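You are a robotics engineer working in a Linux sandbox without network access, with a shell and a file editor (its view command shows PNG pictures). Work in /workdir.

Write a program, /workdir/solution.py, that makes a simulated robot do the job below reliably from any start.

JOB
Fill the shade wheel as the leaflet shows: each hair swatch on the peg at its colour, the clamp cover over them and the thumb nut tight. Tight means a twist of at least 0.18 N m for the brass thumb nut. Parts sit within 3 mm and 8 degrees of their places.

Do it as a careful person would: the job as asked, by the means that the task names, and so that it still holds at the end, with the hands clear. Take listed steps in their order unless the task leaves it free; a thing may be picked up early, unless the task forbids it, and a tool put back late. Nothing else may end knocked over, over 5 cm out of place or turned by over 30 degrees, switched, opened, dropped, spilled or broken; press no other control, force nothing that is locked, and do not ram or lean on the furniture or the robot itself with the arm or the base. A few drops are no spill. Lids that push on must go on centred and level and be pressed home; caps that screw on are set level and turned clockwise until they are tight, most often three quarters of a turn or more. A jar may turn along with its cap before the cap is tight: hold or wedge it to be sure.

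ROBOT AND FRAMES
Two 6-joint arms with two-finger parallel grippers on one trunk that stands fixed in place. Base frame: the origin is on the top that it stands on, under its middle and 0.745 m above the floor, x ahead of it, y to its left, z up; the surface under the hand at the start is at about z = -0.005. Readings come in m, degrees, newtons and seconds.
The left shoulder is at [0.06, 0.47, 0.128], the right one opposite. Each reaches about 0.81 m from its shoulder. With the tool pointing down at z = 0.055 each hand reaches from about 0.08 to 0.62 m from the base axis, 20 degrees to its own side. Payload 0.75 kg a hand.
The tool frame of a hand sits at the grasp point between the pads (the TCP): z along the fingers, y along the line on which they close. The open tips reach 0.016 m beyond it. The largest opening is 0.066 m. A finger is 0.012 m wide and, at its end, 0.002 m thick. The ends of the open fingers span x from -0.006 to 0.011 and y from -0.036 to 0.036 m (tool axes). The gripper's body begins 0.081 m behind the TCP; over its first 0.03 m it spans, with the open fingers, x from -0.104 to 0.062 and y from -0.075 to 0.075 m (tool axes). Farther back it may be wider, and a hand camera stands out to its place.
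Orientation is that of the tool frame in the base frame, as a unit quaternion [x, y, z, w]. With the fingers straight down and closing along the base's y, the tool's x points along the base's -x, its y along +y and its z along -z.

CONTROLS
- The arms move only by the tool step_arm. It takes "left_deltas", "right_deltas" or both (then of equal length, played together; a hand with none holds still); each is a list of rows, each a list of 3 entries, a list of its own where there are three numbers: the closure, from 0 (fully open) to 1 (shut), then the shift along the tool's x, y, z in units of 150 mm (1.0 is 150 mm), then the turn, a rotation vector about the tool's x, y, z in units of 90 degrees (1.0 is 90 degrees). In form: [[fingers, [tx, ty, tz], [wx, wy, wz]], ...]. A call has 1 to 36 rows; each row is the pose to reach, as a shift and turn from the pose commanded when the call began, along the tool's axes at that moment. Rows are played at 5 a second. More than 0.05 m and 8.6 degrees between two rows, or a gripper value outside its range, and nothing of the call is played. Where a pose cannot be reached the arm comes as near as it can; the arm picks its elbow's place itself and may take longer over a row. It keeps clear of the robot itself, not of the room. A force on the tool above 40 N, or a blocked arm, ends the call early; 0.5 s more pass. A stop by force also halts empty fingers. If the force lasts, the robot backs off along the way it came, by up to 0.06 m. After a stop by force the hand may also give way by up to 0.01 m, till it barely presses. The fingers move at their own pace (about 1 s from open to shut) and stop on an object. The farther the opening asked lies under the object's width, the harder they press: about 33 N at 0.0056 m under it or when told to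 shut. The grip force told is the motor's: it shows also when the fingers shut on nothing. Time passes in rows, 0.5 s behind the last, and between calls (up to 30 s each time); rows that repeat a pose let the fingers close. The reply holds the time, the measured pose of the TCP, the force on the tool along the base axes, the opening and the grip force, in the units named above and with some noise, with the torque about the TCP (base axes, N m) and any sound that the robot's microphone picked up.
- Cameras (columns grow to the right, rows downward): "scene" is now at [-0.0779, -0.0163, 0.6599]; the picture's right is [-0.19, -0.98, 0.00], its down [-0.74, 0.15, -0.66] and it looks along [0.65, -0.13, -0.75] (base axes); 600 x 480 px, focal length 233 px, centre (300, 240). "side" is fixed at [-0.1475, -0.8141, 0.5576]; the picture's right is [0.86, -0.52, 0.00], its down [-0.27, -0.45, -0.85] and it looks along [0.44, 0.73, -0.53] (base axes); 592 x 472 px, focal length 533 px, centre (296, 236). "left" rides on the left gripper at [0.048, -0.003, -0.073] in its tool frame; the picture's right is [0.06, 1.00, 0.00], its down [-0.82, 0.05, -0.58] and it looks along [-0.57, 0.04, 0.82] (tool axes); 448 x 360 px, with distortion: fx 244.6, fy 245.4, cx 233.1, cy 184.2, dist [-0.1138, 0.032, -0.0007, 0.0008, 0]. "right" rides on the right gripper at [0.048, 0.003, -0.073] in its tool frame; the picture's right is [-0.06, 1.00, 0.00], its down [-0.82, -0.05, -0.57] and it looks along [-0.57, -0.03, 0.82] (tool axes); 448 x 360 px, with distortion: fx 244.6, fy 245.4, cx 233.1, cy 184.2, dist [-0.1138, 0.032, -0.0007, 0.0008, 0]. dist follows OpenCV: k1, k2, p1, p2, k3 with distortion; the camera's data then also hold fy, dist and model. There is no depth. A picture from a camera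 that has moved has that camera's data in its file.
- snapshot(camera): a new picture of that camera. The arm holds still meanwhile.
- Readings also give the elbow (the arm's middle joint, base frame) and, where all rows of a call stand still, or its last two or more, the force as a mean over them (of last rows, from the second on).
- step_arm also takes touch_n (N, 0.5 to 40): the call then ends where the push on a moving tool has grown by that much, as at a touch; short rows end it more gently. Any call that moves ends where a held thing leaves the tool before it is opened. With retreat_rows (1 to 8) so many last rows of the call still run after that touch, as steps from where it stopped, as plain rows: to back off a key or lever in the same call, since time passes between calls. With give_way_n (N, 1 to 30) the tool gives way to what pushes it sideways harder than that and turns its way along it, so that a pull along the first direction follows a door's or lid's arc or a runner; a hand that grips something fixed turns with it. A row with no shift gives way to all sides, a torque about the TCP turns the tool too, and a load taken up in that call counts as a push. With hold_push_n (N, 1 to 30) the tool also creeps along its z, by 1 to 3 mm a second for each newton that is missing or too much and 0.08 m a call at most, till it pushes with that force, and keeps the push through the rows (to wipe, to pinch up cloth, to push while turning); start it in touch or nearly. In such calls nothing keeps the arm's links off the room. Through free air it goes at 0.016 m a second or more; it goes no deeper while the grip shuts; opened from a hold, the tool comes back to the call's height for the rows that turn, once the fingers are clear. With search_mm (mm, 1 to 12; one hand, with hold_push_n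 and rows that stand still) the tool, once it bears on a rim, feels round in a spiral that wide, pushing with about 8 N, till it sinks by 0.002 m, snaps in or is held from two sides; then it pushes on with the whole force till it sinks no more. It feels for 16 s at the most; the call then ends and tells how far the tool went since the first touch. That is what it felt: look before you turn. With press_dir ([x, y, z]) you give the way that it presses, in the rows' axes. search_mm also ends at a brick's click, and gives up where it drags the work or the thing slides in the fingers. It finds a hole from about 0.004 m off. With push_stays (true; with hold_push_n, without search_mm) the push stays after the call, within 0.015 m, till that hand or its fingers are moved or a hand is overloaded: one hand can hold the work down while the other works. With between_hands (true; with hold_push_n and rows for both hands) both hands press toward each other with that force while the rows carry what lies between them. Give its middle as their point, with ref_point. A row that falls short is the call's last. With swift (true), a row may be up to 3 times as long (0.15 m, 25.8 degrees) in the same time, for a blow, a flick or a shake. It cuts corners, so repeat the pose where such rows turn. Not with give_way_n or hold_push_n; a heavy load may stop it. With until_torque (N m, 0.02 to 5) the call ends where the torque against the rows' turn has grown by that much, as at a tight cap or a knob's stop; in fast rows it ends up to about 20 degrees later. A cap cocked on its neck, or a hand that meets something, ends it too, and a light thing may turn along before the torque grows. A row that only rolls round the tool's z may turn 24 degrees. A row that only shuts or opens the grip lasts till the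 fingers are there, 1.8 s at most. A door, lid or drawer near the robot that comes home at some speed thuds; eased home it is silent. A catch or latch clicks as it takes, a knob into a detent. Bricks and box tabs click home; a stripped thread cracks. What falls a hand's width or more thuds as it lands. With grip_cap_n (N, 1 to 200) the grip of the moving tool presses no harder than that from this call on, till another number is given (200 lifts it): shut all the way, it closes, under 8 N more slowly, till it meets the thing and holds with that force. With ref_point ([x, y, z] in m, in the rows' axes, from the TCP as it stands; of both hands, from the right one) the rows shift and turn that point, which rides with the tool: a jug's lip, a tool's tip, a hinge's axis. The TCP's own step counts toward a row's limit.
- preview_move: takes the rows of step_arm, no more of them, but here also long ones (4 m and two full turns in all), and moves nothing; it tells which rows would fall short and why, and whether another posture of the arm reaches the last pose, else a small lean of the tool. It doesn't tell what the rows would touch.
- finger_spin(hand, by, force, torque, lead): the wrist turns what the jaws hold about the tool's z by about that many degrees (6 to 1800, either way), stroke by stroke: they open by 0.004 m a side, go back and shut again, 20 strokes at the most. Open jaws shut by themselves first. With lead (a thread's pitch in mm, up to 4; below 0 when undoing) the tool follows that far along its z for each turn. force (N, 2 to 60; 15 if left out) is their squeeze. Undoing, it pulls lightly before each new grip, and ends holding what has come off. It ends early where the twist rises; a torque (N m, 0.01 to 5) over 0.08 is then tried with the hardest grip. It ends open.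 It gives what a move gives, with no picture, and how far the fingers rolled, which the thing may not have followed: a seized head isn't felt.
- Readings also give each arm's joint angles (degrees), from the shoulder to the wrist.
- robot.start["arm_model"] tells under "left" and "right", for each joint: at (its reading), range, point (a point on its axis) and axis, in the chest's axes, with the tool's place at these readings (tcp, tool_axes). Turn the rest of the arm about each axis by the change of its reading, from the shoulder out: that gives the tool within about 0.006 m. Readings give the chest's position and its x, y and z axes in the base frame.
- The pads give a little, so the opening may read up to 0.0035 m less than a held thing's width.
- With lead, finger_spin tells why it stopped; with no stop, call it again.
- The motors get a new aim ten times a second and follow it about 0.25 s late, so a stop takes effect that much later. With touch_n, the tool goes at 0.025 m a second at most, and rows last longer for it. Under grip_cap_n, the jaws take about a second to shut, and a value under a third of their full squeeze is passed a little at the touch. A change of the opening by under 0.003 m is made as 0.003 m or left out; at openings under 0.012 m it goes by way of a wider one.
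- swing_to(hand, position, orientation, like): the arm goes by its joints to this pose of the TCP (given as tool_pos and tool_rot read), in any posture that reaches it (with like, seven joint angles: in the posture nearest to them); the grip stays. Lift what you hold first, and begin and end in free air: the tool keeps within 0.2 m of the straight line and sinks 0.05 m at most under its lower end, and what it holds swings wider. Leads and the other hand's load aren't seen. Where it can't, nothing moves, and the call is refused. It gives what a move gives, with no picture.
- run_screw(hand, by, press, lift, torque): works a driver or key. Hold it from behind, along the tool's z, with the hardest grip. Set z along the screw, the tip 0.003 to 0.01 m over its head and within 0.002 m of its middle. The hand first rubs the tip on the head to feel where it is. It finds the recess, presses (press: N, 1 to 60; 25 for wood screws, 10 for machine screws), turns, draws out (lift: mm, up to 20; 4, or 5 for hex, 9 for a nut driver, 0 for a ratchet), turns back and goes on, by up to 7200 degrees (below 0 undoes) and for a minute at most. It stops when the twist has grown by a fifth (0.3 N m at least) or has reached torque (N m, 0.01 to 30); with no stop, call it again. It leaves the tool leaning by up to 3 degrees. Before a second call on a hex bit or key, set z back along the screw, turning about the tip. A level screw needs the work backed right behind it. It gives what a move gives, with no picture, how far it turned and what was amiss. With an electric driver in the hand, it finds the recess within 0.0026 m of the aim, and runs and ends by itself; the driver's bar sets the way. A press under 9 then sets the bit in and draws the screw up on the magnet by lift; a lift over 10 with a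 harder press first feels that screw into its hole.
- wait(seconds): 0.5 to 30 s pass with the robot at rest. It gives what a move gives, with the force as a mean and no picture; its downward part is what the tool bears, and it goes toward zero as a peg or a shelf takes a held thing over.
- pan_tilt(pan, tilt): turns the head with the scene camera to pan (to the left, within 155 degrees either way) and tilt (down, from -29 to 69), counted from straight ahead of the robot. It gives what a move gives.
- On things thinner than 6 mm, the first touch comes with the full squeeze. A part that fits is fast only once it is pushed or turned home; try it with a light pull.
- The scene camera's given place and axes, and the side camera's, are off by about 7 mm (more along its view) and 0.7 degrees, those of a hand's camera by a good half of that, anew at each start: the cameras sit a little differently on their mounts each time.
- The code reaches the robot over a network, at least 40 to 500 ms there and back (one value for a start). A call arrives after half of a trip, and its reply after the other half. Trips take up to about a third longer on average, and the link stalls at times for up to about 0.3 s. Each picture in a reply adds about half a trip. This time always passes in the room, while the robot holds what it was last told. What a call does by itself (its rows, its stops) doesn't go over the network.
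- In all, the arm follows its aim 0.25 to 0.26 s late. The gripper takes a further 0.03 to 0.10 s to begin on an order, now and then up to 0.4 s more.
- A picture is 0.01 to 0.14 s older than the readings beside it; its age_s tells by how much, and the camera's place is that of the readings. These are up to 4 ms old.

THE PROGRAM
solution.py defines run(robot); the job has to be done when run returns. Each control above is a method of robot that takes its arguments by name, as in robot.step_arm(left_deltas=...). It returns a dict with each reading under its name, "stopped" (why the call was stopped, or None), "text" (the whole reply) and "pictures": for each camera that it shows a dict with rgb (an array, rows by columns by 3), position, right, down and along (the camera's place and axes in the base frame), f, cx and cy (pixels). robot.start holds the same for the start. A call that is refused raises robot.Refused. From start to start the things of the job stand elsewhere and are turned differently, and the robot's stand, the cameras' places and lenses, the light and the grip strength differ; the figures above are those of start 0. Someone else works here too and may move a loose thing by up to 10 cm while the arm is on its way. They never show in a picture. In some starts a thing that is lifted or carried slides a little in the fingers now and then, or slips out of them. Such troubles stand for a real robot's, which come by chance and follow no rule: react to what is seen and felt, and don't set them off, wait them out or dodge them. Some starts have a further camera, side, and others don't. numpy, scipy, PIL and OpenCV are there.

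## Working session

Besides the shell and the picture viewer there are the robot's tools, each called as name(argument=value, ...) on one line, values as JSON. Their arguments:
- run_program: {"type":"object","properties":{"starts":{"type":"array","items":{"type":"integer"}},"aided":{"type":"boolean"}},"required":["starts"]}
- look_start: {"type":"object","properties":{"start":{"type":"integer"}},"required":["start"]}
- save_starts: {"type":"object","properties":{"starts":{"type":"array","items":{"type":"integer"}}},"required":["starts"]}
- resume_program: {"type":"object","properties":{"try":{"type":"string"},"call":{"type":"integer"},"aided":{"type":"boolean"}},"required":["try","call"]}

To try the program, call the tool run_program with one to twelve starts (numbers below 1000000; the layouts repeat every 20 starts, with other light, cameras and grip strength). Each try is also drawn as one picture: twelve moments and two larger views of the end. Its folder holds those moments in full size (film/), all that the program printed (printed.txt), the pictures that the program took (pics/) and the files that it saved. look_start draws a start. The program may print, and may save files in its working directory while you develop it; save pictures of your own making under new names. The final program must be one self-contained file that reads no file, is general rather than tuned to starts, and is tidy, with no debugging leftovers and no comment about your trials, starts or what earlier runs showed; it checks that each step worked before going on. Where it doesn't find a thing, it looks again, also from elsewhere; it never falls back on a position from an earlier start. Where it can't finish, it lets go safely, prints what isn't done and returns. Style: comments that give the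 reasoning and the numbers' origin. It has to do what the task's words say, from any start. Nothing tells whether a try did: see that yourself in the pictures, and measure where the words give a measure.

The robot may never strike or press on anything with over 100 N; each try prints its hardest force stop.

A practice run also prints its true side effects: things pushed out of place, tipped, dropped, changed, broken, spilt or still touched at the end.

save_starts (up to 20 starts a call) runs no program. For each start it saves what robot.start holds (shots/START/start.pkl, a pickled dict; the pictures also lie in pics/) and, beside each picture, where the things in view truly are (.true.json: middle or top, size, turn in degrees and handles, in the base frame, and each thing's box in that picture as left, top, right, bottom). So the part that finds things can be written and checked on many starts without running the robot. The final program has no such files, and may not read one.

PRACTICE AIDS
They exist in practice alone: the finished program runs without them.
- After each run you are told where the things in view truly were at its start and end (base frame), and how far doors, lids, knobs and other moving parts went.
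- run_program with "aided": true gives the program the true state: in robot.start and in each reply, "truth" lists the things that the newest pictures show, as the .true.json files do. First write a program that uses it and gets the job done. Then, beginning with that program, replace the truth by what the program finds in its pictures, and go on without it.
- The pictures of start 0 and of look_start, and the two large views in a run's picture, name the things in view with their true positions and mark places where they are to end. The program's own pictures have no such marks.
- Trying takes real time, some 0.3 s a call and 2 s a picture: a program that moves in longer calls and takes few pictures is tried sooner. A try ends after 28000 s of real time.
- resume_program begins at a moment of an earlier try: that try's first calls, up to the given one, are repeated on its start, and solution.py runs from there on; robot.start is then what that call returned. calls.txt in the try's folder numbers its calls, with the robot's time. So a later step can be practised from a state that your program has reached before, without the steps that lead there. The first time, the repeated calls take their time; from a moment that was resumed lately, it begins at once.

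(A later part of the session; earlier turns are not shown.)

```bash
cd /workdir && cat src/h_job.py
```

```text
# ----------------------------------------------------------------------------------- the job

MISMATCH_LIMIT = 30.0   # a swatch scores up to about 15 for its own colour
ROLL_END = 163 * DEG    # the wrist rolls 175 degrees either way
# The tool on the stud's axis, its tips 7.5 mm above the cover. It may settle 4 mm lower or 3 mm
# higher, and then still clears the cover and holds the nut (16 mm high) all the way down.
NUT_HOLD = shift(z=NUT_SEAT + 7.5 + TIP[2]) @ DOWN
# Views that cover the table within reach. Past the fingers a picture shows a strip about 165 mm
# deep, so they are close enough together for a swatch (94 mm) to show whole in one of them.
SWEEP = np.array([(x, side * y) for x, y in (
    (300, 320), (400, 260), (250, 320), (200, 200), (350, 380), (450, 380), (300, 130), (200, 440),
    (500, 150), (130, 100)) for side in (-1, 1)])


class Sighting:
    """Something that lies about, how ill it matches each part, and how well it was seen."""

    def __init__(self, kind, place, mismatches, quality=np.inf):
        self.kind, self.place, self.mismatches, self.quality = kind, place, mismatches, quality


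class Load:
    """A part in the fingers: its pose in the tool frame, and where it was taken from."""

    def __init__(self, arm, part, held, origin):
        self.arm, self.part, self.held, self.origin = arm, part, held, origin
        self.width = part.width_in(inv(held))

    def gripped(self):
        return self.arm.holds(self.width)

    def place(self):
        return self.arm.tool() @ self.held

    def look(self):
        """Take a picture and measure in it how the part sits in the fingers."""
        picture, part, shape = self.arm.look(), self.part, Shape()
        shape.include(part.shape, inv(part.pivot), part.glare)
        still, slid = (Fit(shape, [picture], self.held @ part.pivot, leeway, self.arm.mount)
                       for leeway in (part.creep, spread_in_fingers(4, 8)))
        fit = slid if slid.count > still.count + 3 else still   # a few edges agree by chance
        note("held", vector_of(inv(self.held @ part.pivot) @ fit.pose) / U, fit.support, still.count, slid.count, self.arm.opening())
        show("held", picture, fit)
        if fit.support < 0.5 or not self.gripped():
            raise Setback("it isn't in the fingers as it should be")
        self.held = fit.pose @ inv(part.pivot)
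        return picture


class Job(Cell):
    def __init__(self, robot):
        super().__init__(robot)
        self.parts = [Swatch(*entry) for entry in enumerate(COLOURS)]
        self.parts += [Cover("clamp cover", shift(z=COVER_SEAT)),
                       Nut("thumb nut", shift(z=NUT_START))]
        self.sightings = []
        self.sweep = 0          # counts the views of the sweep over the table
        self.load = None

    def loose_parts(self):
        return [part for part in self.parts if not part.seated]

    def nearest_arm(self):
        return min(self.arms, key=lambda arm: norm((arm.tool() - self.wheel)[:3, 3]))

    def arm_for(self, point):
        return min(self.arms, key=lambda arm: norm(point - arm.shoulder))

    # The wheel and its swatches stand out over the table, and a part may come to lie beneath.

    def overhang(self):
        """The disc and the hair on it, each as a list of points."""
        disc = np.vstack([circle(65, 0, 24), circle(92, 0, 48), circle(92, -6, 48)])
        hair = [moved(part.seat, part.shape.solids[1]) for part in self.parts[:12] if part.seated]
        return [moved(self.wheel, solid) for solid in [disc] + hair]

    def outward(self, point, angle=0):
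        """The level direction from the wheel to a point, turned by so many degrees."""
        return moved(turn("z", angle * DEG), unit((point - self.wheel[:3, 3]) * (1, 1, 0)))

    def by_overhang(self, points):
        """Are they below the wheel's face, and within half a swatch of the hair's ends?"""
        x, y, z = np.moveaxis(points - self.wheel[:3, 3], -1, 0)
        return (z < -15) & (np.hypot(x, y) < HAIR_CIRCLE + 50)

    def hide_overhang(self, picture):
        for solid in self.overhang():
            picture.hide(picture.hull(moved(inv(picture.camera), solid)))

    def finger_gap(self, tools, opening):
        """How far the fingers stay from the overhang; they widen from the tips up, as in JAWS."""
        x, y, z = np.moveaxis(carried(inv(tools), np.vstack(self.overhang())) - TIP, -1, 0)
        return np.max([z, x - 5 + 0.25 * z, -x - 5 + 0.42 * z,
                       abs(y) - opening / 2 - 1.5 + 0.43 * z], 0).min(-1)

    def descent_gap(self, tools, part):
        """The same on their way down to a part, as far open as they may then be."""
        descent = np.array([shift(z=height) @ tools for height in (0, 20, 40)])
        return self.finger_gap(descent, part.width + 28).min(0)

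    def way_out(self, part, place):
        """The level shift that frees a part from the overhang, with some millimetres to spare."""
        middle, outline = moved(place, part.middle), moved(place, part.shape.elements[:, :3])
        ways = np.arange(0, 130, 10)[:, None] * self.outward(middle) * self.by_overhang(middle)
        radii = norm((outline + ways[:, None] - self.wheel[:3, 3])[..., :2], axis=2)
        return ways[np.argmax(radii.min(1) > HAIR_CIRCLE + 8)]

    # Looking.

    def see_wheel(self, picture, part=None, place=None):
        """The wheel's pose as this picture shows it behind a part, with this posture's error."""
        shape, hidden = wheel_shape(), picture.hidden.copy()
        for other in self.parts:
            if other.seated and other is not part:
                shape.include(other.shape, other.seat, play=0.3)    # each has play on its pin
        for solid in part.shape.solids if part else []:
            picture.hide(picture.hull(moved(inv(picture.camera) @ place, solid)))
        close = spread(1.5, 1, 0.2, 0.7)
        fits = [Fit(shape, [picture], self.wheel, close)]
        if fits[0].support < 0.7:       # it may have been pushed, or moved by someone
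            filled = sum(other.seated for other in self.parts[:12])
            for guess in (self.wheel, spot_wheel(picture, self.wheel[2, 3], filled)[0]):
                guess = Fit(shape, [picture], guess, spread(4, 1, 0.2, 3)).pose
                fits.append(Fit(shape, [picture], levelled(guess), close))
        fit = max(fits, key=lambda fit: fit.count)
        note("wheel", vector_of(inv(self.wheel) @ fit.pose) / U, [round(f.support, 2) for f in fits], fit.count)
        show("wheel", picture, fit)
        picture.hidden = hidden
        if fit.support < 0.6 or fit.count < 40:
            raise WheelLost("the wheel isn't where it was")
        self.wheel = shift(*fit.pose[:2, 3], self.wheel[2, 3]) @ turn("z", heading(fit.pose))
        return fit.pose

    def find_wheel(self, arm):
        for distance in (280, 330, 240):
            with suppress(WheelLost):
                return self.see_wheel(self.look_at(arm, self.wheel[:3, 3], distance))
        raise Setback("the wheel wasn't found again")

    def peer(self, point, side):
        """Look at a point from a side, with the arm on that side."""
        return self.look_at(self.arm_for(point + 240 * side), point, 240, side=side)

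    def spot_parts(self, picture, anywhere):
        """Note the loose parts that the picture shows. They lie flat, 0 to 13 mm above the table,
        unless one has fallen: that may lie `anywhere`, aslant, on edge or on the wheel."""
        picture.hide(picture.hull(moved(inv(picture.camera) @ self.leaflet, [
            (0, y, z) for y in np.linspace(-220, 220, 9) for z in (-10, 150, 300)])))
        disc = picture.hull(moved(inv(picture.camera) @ self.wheel, circle(95, 0, 24)))
        levels = (True, False) if anywhere else (False,)
        for on_wheel, kind in itertools.product(levels, (Swatch, Edgewise, Cover, Nut)):
            if not any(part.seen_as(kind) for part in self.loose_parts()):
                continue
            if not on_wheel:
                self.hide_overhang(picture)
            height = self.table + (DISC_HEIGHT + 5 if on_wheel else 8)
            for guess in spot_outlines(picture, kind.shape, kind.middle, height, kind.search_yaws):
                middle = picture.pixels(moved(guess, kind.middle))
                if (cv2.pointPolygonTest(disc, middle, False) > 0) != on_wheel:
                    continue
                flat = fit = Fit(kind.shape, [picture], guess, spread(2, 5, 0.5, 2))
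                if anywhere and 0.45 < flat.support <= 0.7:
                    fit = Fit(kind.shape, [picture], guess, spread(3, 6, 6, 3))
                if fit.support > 0.7 and fit.count >= 22:
                    self.record(picture, kind, fit.pose, flat.count * flat.support)

    def record(self, picture, kind, place, edges):
        def same(other):
            """Do they lie on one line of sight? Depth is what a picture tells least well."""
            own, others = (moved(at, kind.middle) - picture.camera[:3, 3] for at in (place, other))
            return norm(np.cross(unit(own), others)) < 10

        forms = [part.seen_as(kind) for part in self.parts]
        mismatches = np.array([form.mismatch(picture, place) if form else np.inf for form in forms])
        quality = edges / norm(place[:3, 3] - picture.camera[:3, 3])
        likely = [part for part, miss in zip(self.parts, mismatches) if miss < mismatches.min() + 3]
        if (mismatches.min() < MISMATCH_LIMIT
                and not any(part.seated and same(self.wheel @ part.seat) for part in likely)
                and not any(same(old.place) and old.quality > quality for old in self.sightings)):
            note("sighting", kind.__name__, vector_of(place) / U, [(self.parts[i].name[:6], round(float(mismatches[i]), 1)) for i in np.argsort(mismatches)[:2]], quality)
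            self.sightings = [old for old in self.sightings if not same(old.place)]
            self.sightings.append(Sighting(kind, place, mismatches, quality))

    def remember(self, part, place):
        mismatches = np.array([0 if other.name == part.name else np.inf for other in self.parts])
        self.sightings.append(Sighting(type(part), place, mismatches))

    def identify(self, part, sure=True):
        """The part's sighting, if any.

        All are matched to the loose parts at once, because grey, white and black differ only by
        lightness; to be `sure`, such rivals must have been seen too.
        """
        loose = [index for index, other in enumerate(self.parts) if not other.seated]
        costs = np.reshape([seen.mismatches[loose] for seen in self.sightings], (-1, len(loose)))
        pairs = zip(*linear_sum_assignment(np.minimum(costs, MISMATCH_LIMIT)))
        rows = {column: row for row, column in pairs if costs[row, column] < MISMATCH_LIMIT}
        own = loose.index(self.parts.index(part))
        if own not in rows:
            return None
        rivals = np.flatnonzero(costs[rows[own]] < costs[rows[own], own] + 6)
        return self.sightings[rows[own]] if not sure or set(rivals) <= set(rows) else None

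    def search_views(self, part):
        """Where to look, and from which side: round where the part last was, under the overhang if
        that is near there, then all over the table."""
        if part.last_at is not None:
            yield from ((part.last_at[:2] + (x, 0), 0 * Z) for x in (0, 90, -90))
            if norm((part.last_at - self.wheel[:3, 3])[:2]) < 2 * HAIR_CIRCLE:
                for side in (self.outward(part.last_at, angle) for angle in (0, 50, -50)):
                    yield self.wheel[:2, 3] + HAIR_CIRCLE * side[:2], side
        for _ in SWEEP:
            rounds, index = divmod(self.sweep, len(SWEEP))      # each round from a little aside
            self.sweep += 1
            yield SWEEP[index] + (0, 25, -25)[rounds % 3], 0 * Z

    def find(self, part):
        """Look about until the part is seen."""
        for view, (spot, side) in enumerate([] if self.identify(part) else self.search_views(part)):
            point = np.r_[spot, self.table]
            with suppress(Setback):
                picture = (self.peer(point, side) if side.any()
                           else self.look_at(self.arm_for(point), point, 310, square=True))
                self.spot_parts(picture, anywhere=part.last_at is not None or view > 3)
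            if self.identify(part):
                break
        sighting = self.identify(part, sure=False)
        if not sighting:
            raise Setback("it wasn't found")
        self.sightings.remove(sighting)     # it serves for one attempt
        part.last_at = moved(sighting.place, part.middle)
        return sighting

    def lies_seated(self, picture, part):
        """Does the picture show the part on its pin, well within the task's 3 mm and 8 degrees?"""
        goal = self.see_wheel(picture, part, self.wheel @ part.seat) @ part.seat
        fit = Fit(part.seated_shape, [picture], goal, spread(0.5, 3, 2, 2))
        off = part.off_seat(goal, fit.pose, picture.camera)
        show("seated", picture, fit)
        note("SEATED", part.name, vector_of(off) / U, fit.support, fit.count)
        hole, middle = moved(off, [(0, 0, 0), part.middle * X])
        return (fit.support > 0.55 and norm(hole[:2]) < 2 and hole[2] < 5 and abs(middle[2]) < 3
                and norm(vector_of(off)[3:]) < 6.5 * DEG)

    def confirm(self, parts):
        """Look, from elsewhere if need be, whether these parts are seated, and note it."""
        arm, doubtful = self.nearest_arm(), list(parts)
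        for distance in (None, 170, 210, 250):
            if not doubtful:
                break
            with suppress(Setback):
                middle = moved(self.wheel @ doubtful[0].seat, doubtful[0].middle)
                picture = self.look_at(arm, middle, distance) if distance else arm.look()
                doubtful = [part for part in doubtful if not self.lies_seated(picture, part)]
        for part in parts:
            part.seated = part not in doubtful

    # Planning.

    def grasp_costs(self, arm, part, places, grasps):
        """The cost of grasps at places, for each of the part's like turns (last axis)."""
        tools = places[..., None, :, :] @ part.turns @ grasps[..., None, :, :]
        above = shift(z=part.entry + 12) @ tools
        costs = np.maximum(self.cost(arm, tools, 8), self.cost(arm, above))
        near = self.by_overhang(carried(tools, TIP[None])[..., 0, :])
        gap = self.descent_gap(tools[near], part)
        costs[near] += np.where(gap < 1.5, np.inf, (np.maximum(6 - gap, 0) / 3) ** 2)
        return costs

    def hold_costs(self, part, place):
        """The cost of holding the part at a place, for each arm and grasp."""
        costs = [self.grasp_costs(arm, part, place, part.grasps).min(1) for arm in self.arms]
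        return costs + part.dislike / 2

    def taking_costs(self, part, place):
        freed = shift(*self.way_out(part, place)) @ place
< truncated lines 279-341 >
...rm.raised(goal, goal[2, 3] + height))

    @staticmethod
    def approach(arm, point, target, tolerance, tries):
        """Bring a point of the tool over a target and down to it; gives what is still missing.

        The tool isn't turned, as small turns are followed in jerks.
        """
        miss = target - moved(arm.tool(), point)
        for _ in range(tries):
            arm.slide(shift(*miss) @ arm.tool(), pace=6)
            miss = target - moved(arm.tool(), point)
            note("   at", target[2], miss, np.array(arm.reading[arm.hand + "_contact_force"]), norm(arm.wrist(arm.told())))
            if norm(miss[:2]) < tolerance and miss[2] > -1.2:
                break
        return miss

    def relocate(self, part, pictures, place):
        """Measure a sighted part from close by; two pictures also tell its height well."""
        for picture in pictures if self.by_overhang(moved(place, part.middle)) else []:
            self.hide_overhang(picture)
        flat = Fit(part.shape, pictures, levelled(place), spread(3, 6, 0.3, 2))
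        aslant = Fit(part.shape, pictures, place, spread(3, 6, 6, 2))
        fit = aslant if aslant.count > 1.08 * flat.count + 2 else flat
        note("relocate", vector_of(inv(place) @ fit.pose) / U, fit.support, flat.count, aslant.count, part.mismatch(pictures[-1], fit.pose), fit.pose[2, 3])
        show("part", pictures[-1], fit)
        # It might be a neighbour; the mismatch is infinite where too little shows to tell.
        if fit.support < 0.6 or MISMATCH_LIMIT < part.mismatch(pictures[-1], fit.pose) < np.inf:
            raise Setback("it isn't where it was")
        return fit.pose

    def straddle(self, arm, part, place, grasp):
        """Bring the open fingers down on both sides of a part; gives its measured pose."""
        place = place @ self.best_turn(arm, part, place, grasp)
        arm.closure = 1 - (part.width_in(grasp) + 20) / FULL_OPENING
        self.hover(arm, place @ grasp, max(50, self.wheel[2, 3] + 15 - place[2, 3]))
        pictures = [arm.look()]
        if isinstance(part, Nut):   # only its hole is sharp, so its height is triangulated
            aside = -np.copysign(80 * DEG, arm.joints()[5])
            arm.roll(aside)
            pictures.append(arm.look())
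            arm.roll(-aside)
        place = self.relocate(part, pictures, place)
        if self.by_overhang(moved(place @ grasp, TIP)):
            if self.descent_gap(place @ grasp, part) < 0:
                self.remember(part, place)
                raise Setback("it has to be taken in another way")
            arm.slide(arm.raised(place @ grasp, arm.tool()[2, 3]))
        arm.slide(shift(z=16) @ place @ grasp)
        place = self.relocate(part, pictures + [arm.look()], place)
        miss = self.approach(arm, TIP, moved(place @ grasp, TIP), 1.3, 3)
        if miss[2] < -3:
            raise Stopped("the fingers didn't get down beside it")
        return place

    def topple(self, swatch, place):
        """Push over a swatch that stands on edge."""
        arm, grasp = self.best_hold(swatch, self.hold_costs(swatch, place))
        self.straddle(arm, swatch, place, grasp)
        arm.slide(arm.tool() @ shift(y=28), pace=6)

    def drag(self, part, place):
        """Draw a part out from under the overhang, the shut fingertips pressing on it."""
        middle = moved(place, part.middle)
        if not self.by_overhang(middle):
            raise Setback("it is out of reach")
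        pictures = [self.peer(middle, self.outward(middle, angle)) for angle in (-35, 35)]
        arm, (high, low, *pressing) = self.plan_drag(part, self.relocate(part, pictures, place))
        self.rise(arm)
        arm.grip(0)
        self.hover(arm, high, 0)
        arm.slide(low, pace=6)
        note("  drag", moved(arm.tool(), TIP), np.array(arm.reading[arm.hand + "_contact_force"]))
        arm.slide(*pressing, pace=4)
        note("  drag", moved(arm.tool(), TIP), np.array(arm.reading[arm.hand + "_contact_force"]))
        self.rise(arm)
        arm.grip(FULL_OPENING)

    def take(self, arm, part, place, grasp):
        place = self.straddle(arm, part, place, grasp)
        arm.grip(0)
        held = inv(arm.tool()) @ place
        held[1, 3] = 0      # the fingers centre it
        way_out = self.way_out(part, place)
        load = Load(arm, part, held, shift(*way_out) @ place)
        if way_out.any() and load.gripped():
            self.load = load
            # 24 mm up, it passes over other parts and under the disc.
            arm.slide(shift(z=self.table + 24 - place[2, 3]) @ arm.tool(), pace=6)
            arm.slide(shift(*way_out) @ arm.tool(), pace=6)
        load.look()
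        self.load = load
        self.rise(arm)

    def release(self):
        load, self.load = self.load, None
        load.part.last_at = moved(load.place(), load.part.middle)
        load.arm.grip(load.width + 14)
        load.arm.slide(load.arm.raised(load.arm.tool(), load.arm.tool()[2, 3] + 45))

    def lay(self, place):
        """Set the held part down on something flat."""
        load, arm, part = self.load, self.load.arm, self.load.part
        place = place @ self.best_turn(arm, part, place, inv(load.held))
        self.hover(arm, place @ inv(load.held), 14)
        with suppress(Setback):
            load.look()
        target = moved(place, part.middle) - 0.5 * Z
        if self.approach(arm, moved(load.held, part.middle), target, 4, 1)[2] < -8:
            raise Stopped("it didn't get down to where it should lie")
        self.release()
        self.remember(part, place)

    def observe(self, seat):
        """Measure the held part and the wheel in one picture; gives the seat's pose."""
        picture = self.load.look()
        return self.see_wheel(picture, self.load.part, self.load.place()) @ seat

    def lower(self, goal, height, tolerance, tries):
        """Bring the held part's hole to that height over its seat; gives how far aside it is."""
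        hole, target = self.load.held[:3, 3], goal[:3, 3] + height * Z
        return norm(self.approach(self.load.arm, hole, target, tolerance, tries)[:2])

    def thread(self):
        """Bring the held part over its pin and onto it; gives the seat's pose."""
        load, arm, part = self.load, self.load.arm, self.load.part
        seat = goal = None
        for _ in range(7):
            try:
                if goal is None:
                    grasp = inv(load.held)
                    seat = part.seat @ self.best_turn(arm, part, self.wheel @ part.seat, grasp)
                    self.hover(arm, self.wheel @ seat @ grasp, STUD_HEIGHT + 10 - seat[2, 3])
                goal = self.observe(seat)
                if norm((goal - load.place())[:2, 3]) > 15:     # the wheel has been moved
                    goal = None
                    continue
                arm.slide(shift(z=part.entry + 8) @ goal @ inv(load.held))
                goal = self.observe(seat)
                # The chamfers of pin and hole take up the last 1.2 mm.
                if self.lower(goal, part.entry + 2.5, tolerance=0.6, tries=5) < 1.2:
                    self.lower(goal, part.entry - 3.5, tolerance=1.0, tries=2)
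                    goal = self.observe(seat)
                    off = part.off_seat(goal, load.place(), arm.tool() @ arm.mount)[:3, 3]
                    note("THREAD", vector_of(inv(goal) @ load.place()) / U)
                    if norm(off[:2]) < 1.7 and off[2] < part.entry - 1.5:
                        return goal
                arm.slide(shift(z=10) @ arm.tool())
            except WheelLost:
                self.find_wheel(arm)
                goal = None
        raise Setback("it doesn't go onto its pin")

    def put(self):
        """Set the held part into its seat and let go."""
        load, goal = self.load, self.thread()
        self.lower(goal, 0.5, tolerance=1.0, tries=1)
        self.release()
        self.confirm([load.part])
        if not load.part.seated:
            raise Setback("it didn't come to lie in its place")

    def recover(self):
        """Free the hands after a setback; a part still held goes back where it came from."""
        if self.load:
            self.load.part.last_at = self.load.arm.tool()[:3, 3]
            with suppress(Setback):
                self.load.arm.grip(0)
                if self.load.gripped():
                    self.lay(self.load.origin)
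            self.load = None
        for arm in self.arms:
            with suppress(Setback):
                if arm.closure == 1:
                    arm.grip(min(arm.opening() + 16, FULL_OPENING))
                self.rise(arm)

    def fit(self, part, attempts=10):
        """Find a part and seat it, beginning anew after each setback."""
        for attempt in range(attempts):
            try:
                sighting = self.find(part)
                form = part.seen_as(sighting.kind)
                if np.isinf(self.taking_costs(form, sighting.place)).all():
                    self.drag(form, sighting.place)
                    continue
                if form is not part:
                    self.topple(form, sighting.place)
                    continue
                arm, grasp, meeting = self.plan(part, sighting.place, 4 if attempt < 2 else 1)
                try:
                    self.take(arm, part, sighting.place, grasp)
                except Stopped:
                    part.shun(grasp)
                    raise
                if meeting is None:
                    return self.put()
                self.lay(meeting)
            except Setback as setback:
                print(f"{part.name}: {setback}")
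                note("SETBACK", part.name, setback)
                self.recover()
        raise Setback(f"the {part.name} couldn't be fitted")

    # Tightening.

    def see_nut(self, arm, nut):
        """Measure the nut's height from between the open fingers; gives where to hold it."""
        if arm.closure:
            arm.grip(FULL_OPENING)
        if norm((arm.tool() - self.wheel @ NUT_HOLD)[:3, 3] * (1, 1, 0.2)) > 5:
            upright = self.best_turn(arm, nut, self.wheel, NUT_HOLD) @ NUT_HOLD
            self.hover(arm, self.wheel @ upright, 17)
        picture = arm.look()
        wheel = self.see_wheel(picture, nut, self.wheel @ nut.seat)
        halfway = wheel @ shift(z=(NUT_START + NUT_SEAT) / 2)
        fit = Fit(nut.shape, [picture], halfway, spread(0.15, 3, 0.2, 0.2))     # along the stud
        note("NUT", (inv(wheel) @ fit.pose)[2, 3], fit.support, "tool", (inv(wheel) @ arm.tool())[:3, 3], nut.free / DEG)
        if fit.support < 0.5:
            raise Setback("it isn't seen on the stud")
        nut.seen_at((inv(wheel) @ fit.pose)[2, 3])
        return moved(wheel, NUT_HOLD[:3, 3])

    def centre(self, arm, target):
        """Roll the open fingers back for a full stroke and centre them; tells whether they are.

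        Off the stud's axis, the turning hand would drag the wheel about; height matters less.
        """
        if norm((target - arm.tool()[:3, 3])[:2]) > 5:
            return False
        arm.roll(-ROLL_END - arm.joints()[5])
        miss = target - arm.tool()[:3, 3]
        if norm(miss * (1, 1, 0.5)) > 1.1:
            arm.slide(shift(*miss) @ levelled(arm.tool() @ DOWN) @ DOWN)
            miss = self.approach(arm, np.zeros(3), target, 0.8, 3)
        return norm(miss * (1, 1, 0.6)) < 1.8

    @staticmethod
    def stroke(arm, nut):
        """Turn the nut as far as the wrist goes or until it resists, in ever smaller steps."""
        arm.grip(0)
        while arm.holds(nut.width):
            start = arm.joints()[5]
            if nut.resists() or start > ROLL_END - 4 * DEG:
                return
            # Once it bears, the twist grows by about 0.005 N m a degree.
            step = 4 * DEG if max(nut.twists[-2:]) > 0.15 else max(nut.free - 120 * DEG, 18 * DEG)
            guard = dict(until_torque=0.15) if step > 20 * DEG else {}
            try:
                arm.roll(min(step, ROLL_END - start), **guard)
            except Stopped:
                note("STOP roll")
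                nut.free = 0.0
                arm.grip(0)
            nut.free -= arm.joints()[5] - start
            nut.twists.append(arm.twist())
        raise Setback("it isn't between the fingers")

    def tighten(self, nut):
        """Screw the nut down with the arm whose shoulder is nearer, until it resists hard enough
        and is then seen to sit on the cover."""
        for _ in range(30):     # it takes seven strokes
            arm = min(self.arms, key=lambda arm: norm(self.wheel[:3, 3] - arm.shoulder)
                      + 10 * (arm is not self.nearest_arm()))
            try:
                target = self.see_nut(arm, nut)
                nut.tight = nut.resists()
                if nut.tight:
                    note("twists", nut.free / DEG, np.array(nut.twists))
                    return
                if self.centre(arm, target):
                    self.stroke(arm, nut)
            except Setback as setback:
                print(f"{nut.name}: {setback}")
                note("SETBACK", nut.name, setback)
                self.recover()
                self.find_wheel(arm)

    # The whole job.

    def assemble(self):
        self.calibrate()
        save_state(self)
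        *swatches, cover, nut = self.parts
        for _ in range(4):
            for swatch in swatches:
                if not swatch.seated:
                    with suppress(Setback):     # one that is hemmed in comes free as the others go
                        self.fit(swatch, attempts=5)
                    save_state(self)
            # All are looked at once more before the cover hides their pegs.
            self.look_at(self.nearest_arm(), self.wheel[:3, 3], 230)
            self.confirm([swatch for swatch in swatches if swatch.seated])
            if all(swatch.seated for swatch in swatches):
                break
        else:
            raise Setback("not all swatches are on their pegs")
        self.fit(cover)
        save_state(self)
        self.fit(nut)
        save_state(self)
        self.tighten(nut)

    def withdraw(self):
        """Set down what is still held, take the hands away and tell how far the job got."""
        if self.leaflet is not None:
            self.recover()
            for arm in self.arms:
                with suppress(Setback):
                    self.park(arm)
        undone = [f"the {part.name} isn't in its place" for part in self.loose_parts()]
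        undone += [] if self.parts[-1].tight else ["the thumb nut isn't tight"]
        if undone:
            print("Not done: " + "; ".join(undone))
        else:
            print("Done: the wheel is filled and clamped tight.")


def run(robot):
    robot = Logged(robot)
    job = Job(robot)
    try:
        job.assemble()
    except Setback as setback:
        print(f"Giving up: {setback}")
    finally:
        job.withdraw()
```

```bash
cd /workdir && cat fin.sh mk.sh ed.py && wc -l src/*.py
```

```text
#!/bin/bash
cat src/[a-h]_*.py | grep -vE '^\s*(note|show|save_state)\(|robot = Logged\(robot\)' > solution.py
python3 -c "import solution"
#!/bin/bash
cat src/[a-y]_*.py > solution.py; python3 -c "import ast;ast.parse(open('solution.py').read())"
def sub(f,a,b,cnt=1):
    s=open(f).read(); assert a in s,(f,a); open(f,'w').write(s.replace(a,b,cnt))
def cut(f,a,b,new):
    s=open(f).read(); i=s.index(a); k=s.index(b,i) if b else len(s); open(f,'w').write(s[:i]+new+s[k:])
A,B,C,D,E,F,G,H=['src/'+n+'.py' for n in 'a_geometry b_shapes c_vision d_find e_arm f_cell g_parts h_job'.split()]
   91 src/a_geometry.py
  179 src/b_shapes.py
  161 src/c_vision.py
   97 src/d_find.py
  239 src/e_arm.py
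  239 src/f_cell.py
  188 src/g_parts.py
  666 src/h_job.py
   46 src/y_debug.py
 1906 total
```

```bash
cd /workdir && cat src/e_arm.py src/g_parts.py
```

```text
# ---------------------------------------------------------------------------------- the arms

class Setback(Exception):
    """A step didn't work; the part is looked for and tried again."""


class Stopped(Setback):
    """A move ended short of its aim."""


class Refusal(Setback):
    """The robot didn't take a call."""


class WheelLost(Setback):
    """A picture that should show the wheel doesn't."""


DOWN = turn("y", np.pi)         # the tool pointing down
TIP = np.array([4.0, 0, 16])    # the middle between the fingertips' edges, in the tool frame
FULL_OPENING = 66.0
# Corners of the gripper in the tool frame: its body (bracket, camera, finger rail, motor), and
# the half-open fingers, which widen from the tips up.
BODY = np.array([(x, side * y, z) for side in (1, -1) for x, y, z in (
    (-112, 25, -85), (-115, 25, -135), (-70, 25, -81), (62, 25, -75), (62, 0, -75), (30, 35, -48),
    (-25, 35, -48), (35, 76, -81), (-35, 76, -81), (35, 35, -220), (-35, 35, -220))], float)
JAWS = np.array([(x, side * y, z) for back, front, y, z in (
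    (-1, 9, 20, 16), (-10, 13, 29, -5), (-19, 17, 38, -26), (-26, 27, 44, -50))
    for x in (back, front) for side in (1, -1)])
# How far the task's description says the camera mounts may be off, and the joints.
MOUNT_SPREAD = spread(3, 3, 0.4, 0.4)
JOINT_SPREAD = 2 * DEG


def despite_friction(move):
    """Take a move up again after a stop by force with the arm almost straight: friction alone
    then reads as nearly the 40 N that stop it."""
    def repeated(arm, *arguments, **options):
        for _ in range(2):
            try:
                return move(arm, *arguments, **options)
            except Stopped as stop:
                note("STOP", stop, norm(arm.wrist(arm.told())))
                if "force" not in str(stop) or norm(arm.wrist(arm.told())) < 555:
                    raise
        return move(arm, *arguments, **options)
    return repeated


class Arm:
    """One arm. It takes and gives true poses, and turns them into the robot's own reckoning."""
    CRANK, UPPER, FORE, HAND = 59.55, 300.0, 300.0, 199.75      # links, from the arm_model
    REAL_JOINTS = [0, 1, 3, 4, 5, 6]                            # the third reading is a dummy
    # Commanded minus read angle of each joint, identified from moves in free air. The rows: a fixed
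    # part, per mm of the wrist's lever, and per sine of the hand's lean outward and sideways.
    SAG = DEG * np.array([(0, 0.28, -0.37, 0, 0, 0), (0, -0.0035, 0, 0, 0, 0),
                          (0, -0.17, -0.05, 0, -0.19, 0), (0, 0, 0, 0.48, 0, 0)])
    DEAD_BAND = DEG * np.array([(0.15, 0.3, 0.48, 0.12, 0.22, 0.2), (0, 0.00184, 0, 0, 0, 0)])

    def __init__(self, robot, hand):
        self.robot, self.hand, self.reading = robot, hand, robot.start
        model = robot.start["arm_model"][hand]
        self.shoulder = 1000 * np.add(model["point"][1], robot.start["chest position"])
        sense = np.sign(model["axis"][0][2])        # the left arm counts its rolls mirrored
        self.signs = np.array([sense, 1, 1, sense, 1, sense])
        self.limits = np.array(model["range"])[self.REAL_JOINTS] * DEG
        self.told_mounts = [inv(self.told()) @ Picture(robot.start["pictures"][hand]).camera]
        self.mount = self.told_mounts[0]    # the camera's true pose in the tool frame
        self.offsets = np.zeros(6)          # true joint angles minus read ones
        self.aim = self.told()              # the pose last commanded
        self.closure = 0.0
        self.tint = np.ones(3)              # how its camera shows grey

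    # Kinematics; both directions also take stacks.

    def forward(self, joints):
        waist, shoulder, elbow, forearm, wrist, roll = np.moveaxis(joints, -1, 0)
        return (shift(*self.shoulder) @ turn("z", waist) @ turn("y", shoulder)
                @ shift(self.CRANK, 0, self.UPPER) @ turn("y", elbow) @ shift(z=self.FORE)
                @ turn("z", forearm) @ turn("y", wrist) @ turn("z", roll) @ shift(z=self.HAND))

    def wrist(self, tool):
        """The wrist's centre, from the shoulder."""
        return tool[..., :3, 3] - self.HAND * tool[..., :3, 2] - self.shoulder

    def inverse(self, tool):
        """Joint angles with the elbow up; out of reach, the arm comes out straight."""
        x, y, z = np.moveaxis(self.wrist(tool), -1, 0)
        upper, crank = np.hypot(self.CRANK, self.UPPER), np.arctan2(self.CRANK, self.UPPER)
        bend = np.arccos(np.clip((x * x + y * y + z * z - upper ** 2 - self.FORE ** 2)
                                 / (2 * upper * self.FORE), -1, 1))
        lean = (np.arctan2(np.hypot(x, y), z)
                - np.arctan2(self.FORE * np.sin(bend), upper + self.FORE * np.cos(bend)))
        waist = np.arctan2(y, x)
        rest = turn("y", -lean - bend) @ turn("z", -waist) @ tool
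        return np.stack([waist, lean - crank, bend + crank,
                         np.arctan2(rest[..., 1, 2], rest[..., 0, 2]),
                         np.arccos(np.clip(rest[..., 2, 2], -1, 1)),
                         np.arctan2(rest[..., 2, 1], -rest[..., 2, 0])], -1)

    def told(self):
        matrix = shift(*1000 * np.array(self.reading[self.hand + "_tool_pos"]))
        matrix[:3, :3] = Rotation.from_quat(self.reading[self.hand + "_tool_rot"]).as_matrix()
        return matrix

    def joints(self):
        return self.inverse(self.told())

    def tool(self):
        return self.forward(self.joints() + self.offsets)

    def opening(self):
        return 1000 * self.reading[self.hand + "_opening"]

    def holds(self, width):
        return abs(self.opening() - width + 1.5) < 2.5      # the pads give 1.5 mm

    def foot_gap(self, tools):
        """How far the gripper stays outside the zone that the robot keeps free round the arm's own
        base and turret. Their sizes were probed with preview_move."""
        points = carried(tools, np.vstack([BODY, JAWS]))
        radius, height = norm((points - self.shoulder)[..., :2], axis=-1), points[..., 2]
        return np.minimum(np.maximum(radius - 118, height - 88),
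                          np.maximum(radius - 55, height - 170)).min(-1)

    def strain(self, tools):
        """0 for easy poses, growing toward a straight arm, a joint's end or the arm's own base;
        inf if out of reach."""
        joints = self.inverse(tools) - self.offsets
        room = np.minimum(joints - self.limits[:, 0], self.limits[:, 1] - joints).min(-1) / DEG
        room = np.minimum(room, joints[..., 4] / DEG - 20)      # a straight wrist is singular
        reach = norm(self.wrist(tools), axis=-1)                # 606 with the arm straight
        gap = self.foot_gap(self.forward(joints))
        cost = np.sum(np.maximum([(reach - 520) / 32, (12 - room) / 8, (14 - gap) / 4], 0) ** 2, 0)
        return np.where((room < 3) | (reach > 598) | (reach < 170) | (gap < 0), np.inf, cost)

    def raised(self, tool, height):
        """The pose lifted to at least that height, and drawn in as far as the reach demands."""
        tool = shift(z=max(height - tool[2, 3], 0)) @ tool
        wrist = self.wrist(tool)
        excess = norm(wrist[:2]) - np.sqrt(595 ** 2 - wrist[2] ** 2)
        return shift(*-max(excess, 0) * unit(wrist[:2])) @ tool

    # Commands.

    def command(self, joints, sides=0.0):
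        """The pose to command for these joint readings (also stacked).

        A joint hangs below its command, and friction holds it until the command is ahead by a dead
        band. `sides` is the way each joint has to go, from -1 to 1; 0 leaves it at rest.
        """
        tool = self.forward(joints)
        lever = norm(self.wrist(tool)[..., :2], axis=-1, keepdims=True)
        lean = (turn("z", -joints[..., 0]) @ tool)[..., :2, 2]
        loads = np.concatenate([np.ones_like(lever), lever, lean], -1)
        return self.forward(joints + loads @ self.SAG + loads[..., :2] @ self.DEAD_BAND * sides)

    def order(self, aim, control, **arguments):
        """Make a call that should end at the commanded pose `aim`."""
        try:
            self.reading = getattr(self.robot, control)(**arguments)
        except self.robot.Refused as refusal:
            self.aim = self.told() if self.aim is None else self.aim
            raise Refusal(f"the {self.hand} arm refused: {refusal}") from None
        self.aim = aim
        if self.reading["stopped"]:
            self.aim = None
            raise Stopped(self.reading["stopped"])

    def play(self, aims, **options):
        """Go through these commanded poses, one per row."""
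        if self.aim is None:    # rows count from the commanded pose, which a stop leaves unknown
            self.swing(self.joints() + self.offsets)
        steps = [vector_of(inv(self.aim) @ aim) for aim in aims]
        # The way to the first is split, as a row may take 50 mm at most.
        steps[:1] = np.linspace(0, steps[0], int(norm(steps[0][:3]) / 48) + 2)[1:]
        rows = [[self.closure, (step[:3] / 150).tolist(), (step[3:] / (90 * DEG)).tolist()]
                for step in steps]
        self.order(aims[-1], "step_arm", **{self.hand + "_deltas": rows}, **options)

    @despite_friction
    def swing(self, joints):
        """Go to these true joint angles, along a straight line in joint space."""
        aim, like = self.command(joints - self.offsets), np.zeros(7)
        like[self.REAL_JOINTS] = (joints - self.offsets) * self.signs / DEG
        self.order(aim, "swing_to", hand=self.hand, like=like.tolist(),
                   position=(aim[:3, 3] / 1000).tolist(),
                   orientation=Rotation.from_matrix(aim[:3, :3]).as_quat().tolist())

    @despite_friction
    def slide(self, *goals, pace=15.0):
        """Move the tool in straight lines through these poses, by `pace` a row."""
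        tools = [self.tool()]
        for goal in goals:
            step = vector_of(inv(tools[-1]) @ goal)
            count = int(max(norm(step[:3]) / pace, norm(step[3:]) / (4 * DEG))) + 1
            tools += [tools[-1] @ pose(part) for part in np.linspace(0, step, count + 1)[1:]]
        path = self.inverse(np.array(tools))
        sides = np.clip(np.diff(path, axis=0) / (0.08 * DEG), -1, 1)
        self.play(self.command(path[1:] - self.offsets, sides))

    @despite_friction
    def grip(self, opening, **options):
        """Let the joints rest, then set the fingers; a row that only does this waits for them."""
        self.play([self.command(self.joints())])
        self.closure = 1 - opening / FULL_OPENING
        self.play([self.aim], **options)

    def roll(self, angle, **options):
        """Turn the last joint alone, clockwise as seen from above; a row may take 24 degrees."""
        angles = np.linspace(0, angle, int(abs(angle) / (22 * DEG)) + 2)[1:]
        self.play(self.aim @ turn("z", angles), **options)

    def twist(self):
        """The torque, in N m, that resists a clockwise roll of the tool."""
        return -np.dot(self.reading[self.hand + "_ft_torque"], self.told()[:3, 2])

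    # Its camera.

    def told_mount(self):
        """The mount that the robot assumes; a median, as the readings are rounded."""
        return pose(np.median([vector_of(mount) for mount in self.told_mounts], 0))

    def look(self):
        picture = Picture(self.robot.snapshot(camera=self.hand)["pictures"][self.hand])
        if len(self.told_mounts) < 40:
            self.told_mounts.append(inv(self.told()) @ picture.camera)
        picture.joints = self.inverse(picture.camera @ inv(self.told_mount()))
        picture.camera = self.forward(picture.joints + self.offsets) @ self.mount
        picture.tint = self.tint
        for corners in finger_outlines(self.opening()):
            corners = np.vstack([corners[0] * (1, 4, 1), corners, corners[-1] * (2, 1, 1.4),
                                 corners[-1] * (1, 12, 1)])
            outline = np.linspace(corners[:-1], corners[1:], 6, axis=1).reshape(-1, 3)
            picture.hide(picture.project(moved(inv(self.mount), outline)))
        return picture


# --------------------------------------------------------------------------------- the parts

def grasp_at(x, z, lean, backward=False):
    """The tool's pose on a part, the fingertips' lowest corner at height z.

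    The camera is on the side of -x, unless `backward`. Leaning about the line on which the fingers
    close moves the wrist by up to 10 cm, which is what brings far slots within reach.
    """
    return (shift(x, 0, z + 5 * abs(np.sin(lean * DEG))) @ turn("z", np.pi * backward)
            @ turn("y", lean * DEG) @ DOWN @ shift(*-TIP))


def drag_path(side, lean, roll, length):
    """The tool's poses for dragging the origin toward +x with the fingertips' lowest corner: along
    the fingers to 3 mm above it, down, and away. Aimed 6 mm too low, they press with about 10 N."""
    tool = (turn("y", lean * DEG) @ shift(-5 * abs(np.cos(roll * DEG))) @ turn("z", roll * DEG)
            @ DOWN @ shift(*-TIP))
    steps = [shift(*3 * Z - 75 * tool[:3, 2]), shift(z=3), shift(z=-6), shift(length, 0, -6)]
    return turn("z", side * DEG) @ steps @ tool


DRAGS = np.array([drag_path(*way) for way in itertools.product(
    range(-60, 61, 12), range(10, 46, 5), range(0, 360, 90), (25, 50))])


class Part:
    """A part to be fitted. The kinds below give, in the part's frame:

    middle   the middle of its top outline        width    its size between the fingers
    grasps   the ways to hold it                  dislike  a cost for each of them
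    turns    the turns that leave it the same     entry    how far above its seat it meets the pin
    flats    where a fingertip may press on it
    """
    turns = turn("z", np.arange(0, 360, 15) * DEG)
    search_yaws = np.zeros(1)
    fit_for_seat = True     # which grasps also serve to set it onto the wheel
    doubt = 0.0             # how far its distance from the camera may be misjudged
    # When held: how much it usually shifts between two pictures, and about which point; and by how
    # much its edges seem displaced so close to the camera.
    creep, pivot, glare = spread_in_fingers(0.8, 1.6), shift(), 0.0

    def __init__(self, name, seat):
        self.name, self.seat = name, seat   # the seat is in the wheel's frame
        self.seated = False
        self.last_at = None                 # where it was last found or let go

    def seen_as(self, kind):
        """The part in the form of that kind, or None if it can't have it."""
        return self if type(self) is kind else None

    def width_in(self, _grasp):
        return self.width

    def off_seat(self, seat, place, camera):
        """Its pose in its seat's frame, with the benefit of the doubt about its distance."""
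        sight = unit((place - camera)[:3, 3])
        along = np.clip((seat - place)[:3, 3] @ sight, -self.doubt, self.doubt)
        return inv(seat) @ shift(*along * sight) @ place

    def shun(self, grasp):
        """Make a grasp that failed, and those within about 12 degrees of it, less welcome."""
        apart = norm((self.grasps - grasp) * (1, 1, 1, 0.02), axis=(1, 2))
        self.dislike = self.dislike + 2 * (apart < 0.3)

    @staticmethod
    def colours_at(picture, place, points):
        """The picture's colours at points of the part, darkest first; black if none shows."""
        pixels = picture.pixels(moved(place, points))
        colours = sample(picture.rgb, pixels)[picture.shows(pixels)] / picture.tint
        return colours[np.argsort(colours.sum(1))] if len(colours) > 3 else np.zeros((4, 3))


class Swatch(Part):
    shape = seated_shape = swatch_shape()
    middle, width, entry = np.array([40.0, 0, 6]), 12.0, PEG_HEIGHT
    turns = np.eye(4)[None]
    flats = [(x, 0, 8) for x in (2, 25, 58, 72)]
    search_yaws = np.arange(0, 360, 4) * DEG
    hair_points = [(x, y * min(x, 65) / 34, 7) for x in range(42, 82, 4) for y in range(-4, 5)]
    # Held by the tab's outer end, the fingers stay 3 mm clear of the wheel's guide blocks. The
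    # camera sees the hole best from its own side and nearly upright.
    # Where an arm's base or the wheel bars that, the swatch is first moved out by its hair or by
    # another part of the tab, held so that the camera still sees enough of it.
    WAYS = ([(28.5, lean, backward) for lean in range(-20, 31, 5) for backward in (False, True)]
            + [(69, lean, True) for lean in range(-35, 1, 5)]
            + [(x, lean, x < 9) for lean in range(-20, 31, 5) for x in (2, 14)])
    grasps = np.array([grasp_at(x, 1.3, *way) for x, *way in WAYS])
    dislike = np.array([((lean - 5) / 18) ** 2 + (7 if x < 28 else 5 * backward)
                        for x, lean, backward in WAYS])
    fit_for_seat = np.array([x == 28.5 for x, *_ in WAYS])
    creep, pivot, glare = spread_in_fingers(0.45, 4), shift(28.5), 0.2      # white blooms by 0.5 px

    def __init__(self, index, colour):
        super().__init__(colour + " swatch", SLOTS[index] @ shift(PEG_CIRCLE))
        self.colour = np.array(COLOURS[colour])
        self.edgewise = self if isinstance(self, Edgewise) else Edgewise(index, colour)

    def seen_as(self, kind):
        handled = self.last_at is not None      # only then can it have fallen
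        return self.edgewise if kind is Edgewise and handled else super().seen_as(kind)

    def width_in(self, grasp):
        return self.width if moved(grasp, TIP)[0] < 45 else 19.5

    def mismatch(self, picture, place):
        """The squared misfit of the hair's colour, at the best mix of shade and gloss.

        Its darker flanks are used, as its back glares. The white tab gauges the light.
        """
        hair = self.colours_at(picture, place, self.hair_points)
        tab = np.median(self.colours_at(picture, place, [(x, 0, 8) for x in range(6, 31, 2)]))
        if tab < 120 or not hair.any():
            return np.inf
        hair = hair[len(hair) // 7:len(hair) * 4 // 9].mean(0) * 255 / tab
        shade, gloss = np.mgrid[-4:3:0.2, -1:4:0.2].reshape(2, -1, 1)     # in usual spreads
        model = 0.87 * np.exp(0.22 * shade) * (self.colour + 20 * (1 + gloss))
        misses = np.hstack([(model - hair) / (0.035 * hair.max() + 1), shade, gloss])
        return np.sum(misses ** 2, 1).min()


class Edgewise(Swatch):
    """A swatch that has fallen and come to stand on its long edge."""
    shape, width, flats = edgewise_shape(), 8.0, [(x, 0, 12) for x in (2, 25, 58, 72)]
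    hair_points = [(x, y, 13) for x in range(42, 82, 4) for y in range(-2, 3)]
    # Its hair stands 19 mm high and will lie 8 mm high, so a finger pushes it over at 12.
    grasps = np.array([grasp_at(64, 12, lean, backward=True) for lean in range(-35, 16, 5)])
    dislike = np.linspace(-1.4, 1.4, len(grasps)) ** 2

    def mismatch(self, picture, place):
        """The boards' rails are just as narrow, but darker than what lies beside them; and with one
        side hidden, any bright edge would pass."""
        lines = ([(x, y, 12) for x in range(0, 30, 3)] for y in (0, -14, 14))
        tab, *flanks = (np.median(self.colours_at(picture, place, line).min(1)) for line in lines)
        shown = picture.shows(picture.pixels(moved(place, self.shape.elements[:, :3]))).mean()
        if shown < 0.7 or not min(flanks) or tab < 1.1 * max(flanks):
            return np.inf
        return 3.5 * super().mismatch(picture, place)   # so plain an outline proves little


class Cover(Part):
    shape, seated_shape = cover_shape(), seated_cover_shape()
    middle, width, entry = np.array([0, 0, 3.0]), 31.0, STUD_HEIGHT - COVER_SEAT
    flats = np.vstack([circle(9, 16, 6), circle(36, 4, 12)])
    LEANS = np.arange(0, 31, 5)
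    grasps = np.array([grasp_at(-0.5 - 4 * np.tan(lean * DEG), 6, lean) for lean in LEANS])
    dislike = ((LEANS - 15) / 15) ** 2

    def mismatch(self, picture, place):
        colour = np.median(self.colours_at(picture, place, circle(32, 3, 24)), 0)
        return 0 if colour.max() < 215 and np.ptp(colour) < 40 else np.inf      # it is grey


class Nut(Part):
    shape = seated_shape = nut_shape()
    middle, width, entry = np.array([0, 0, 12.0]), 32.0, STUD_HEIGHT - NUT_START
    flats = [(0, 0, 16)]
    doubt = 3.0     # only its hole gives the scale, and 0.3 px of that radius make 3 mm
    LEANS = np.arange(0, 21, 5)
    grasps = np.array([grasp_at(-0.5 - 6 * np.tan(lean * DEG), 3, lean) for lean in LEANS])
    dislike = (LEANS / 12) ** 2

    def __init__(self, name, seat):
        super().__init__(name, seat)
        self.free = (NUT_START - NUT_SEAT) / PITCH * 360 * DEG      # left to turn until it bears
        self.twists = [0.0, 0.0]                                    # as read after each step, N m
        self.tight = False

    def seen_at(self, height):
        """Note its height on the stud, as measured to about 1 mm. While it stands clear of the
        cover, any twist felt so far came from something else."""
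        self.seat = shift(z=height)
        if height > NUT_SEAT + 2:
            self.twists = [0.0, 0.0]
            self.free = max(self.free, (height - 1.5 - NUT_SEAT) / PITCH * 360 * DEG)

    def resists(self):
        """0.18 N m are asked for; up to 0.06 are the joint's friction and 0.03 are noise.

        The stand begins to turn along at about 0.4. Should it do so sooner, a long mean decides.
        """
        return min(self.twists[-2:]) >= 0.3 or sum(self.twists[-12:]) / 12 >= 0.27

    def mismatch(self, picture, place):
        """Brass shows on the top or, when that glares, on the knurled side."""
        points = np.vstack([circle(10, 16, 12), circle(15, 8, 24)])
        red, _, blue = self.colours_at(picture, place, points).T
        return 0 if np.mean(red > 1.9 * blue + 10) > 0.15 else np.inf
```

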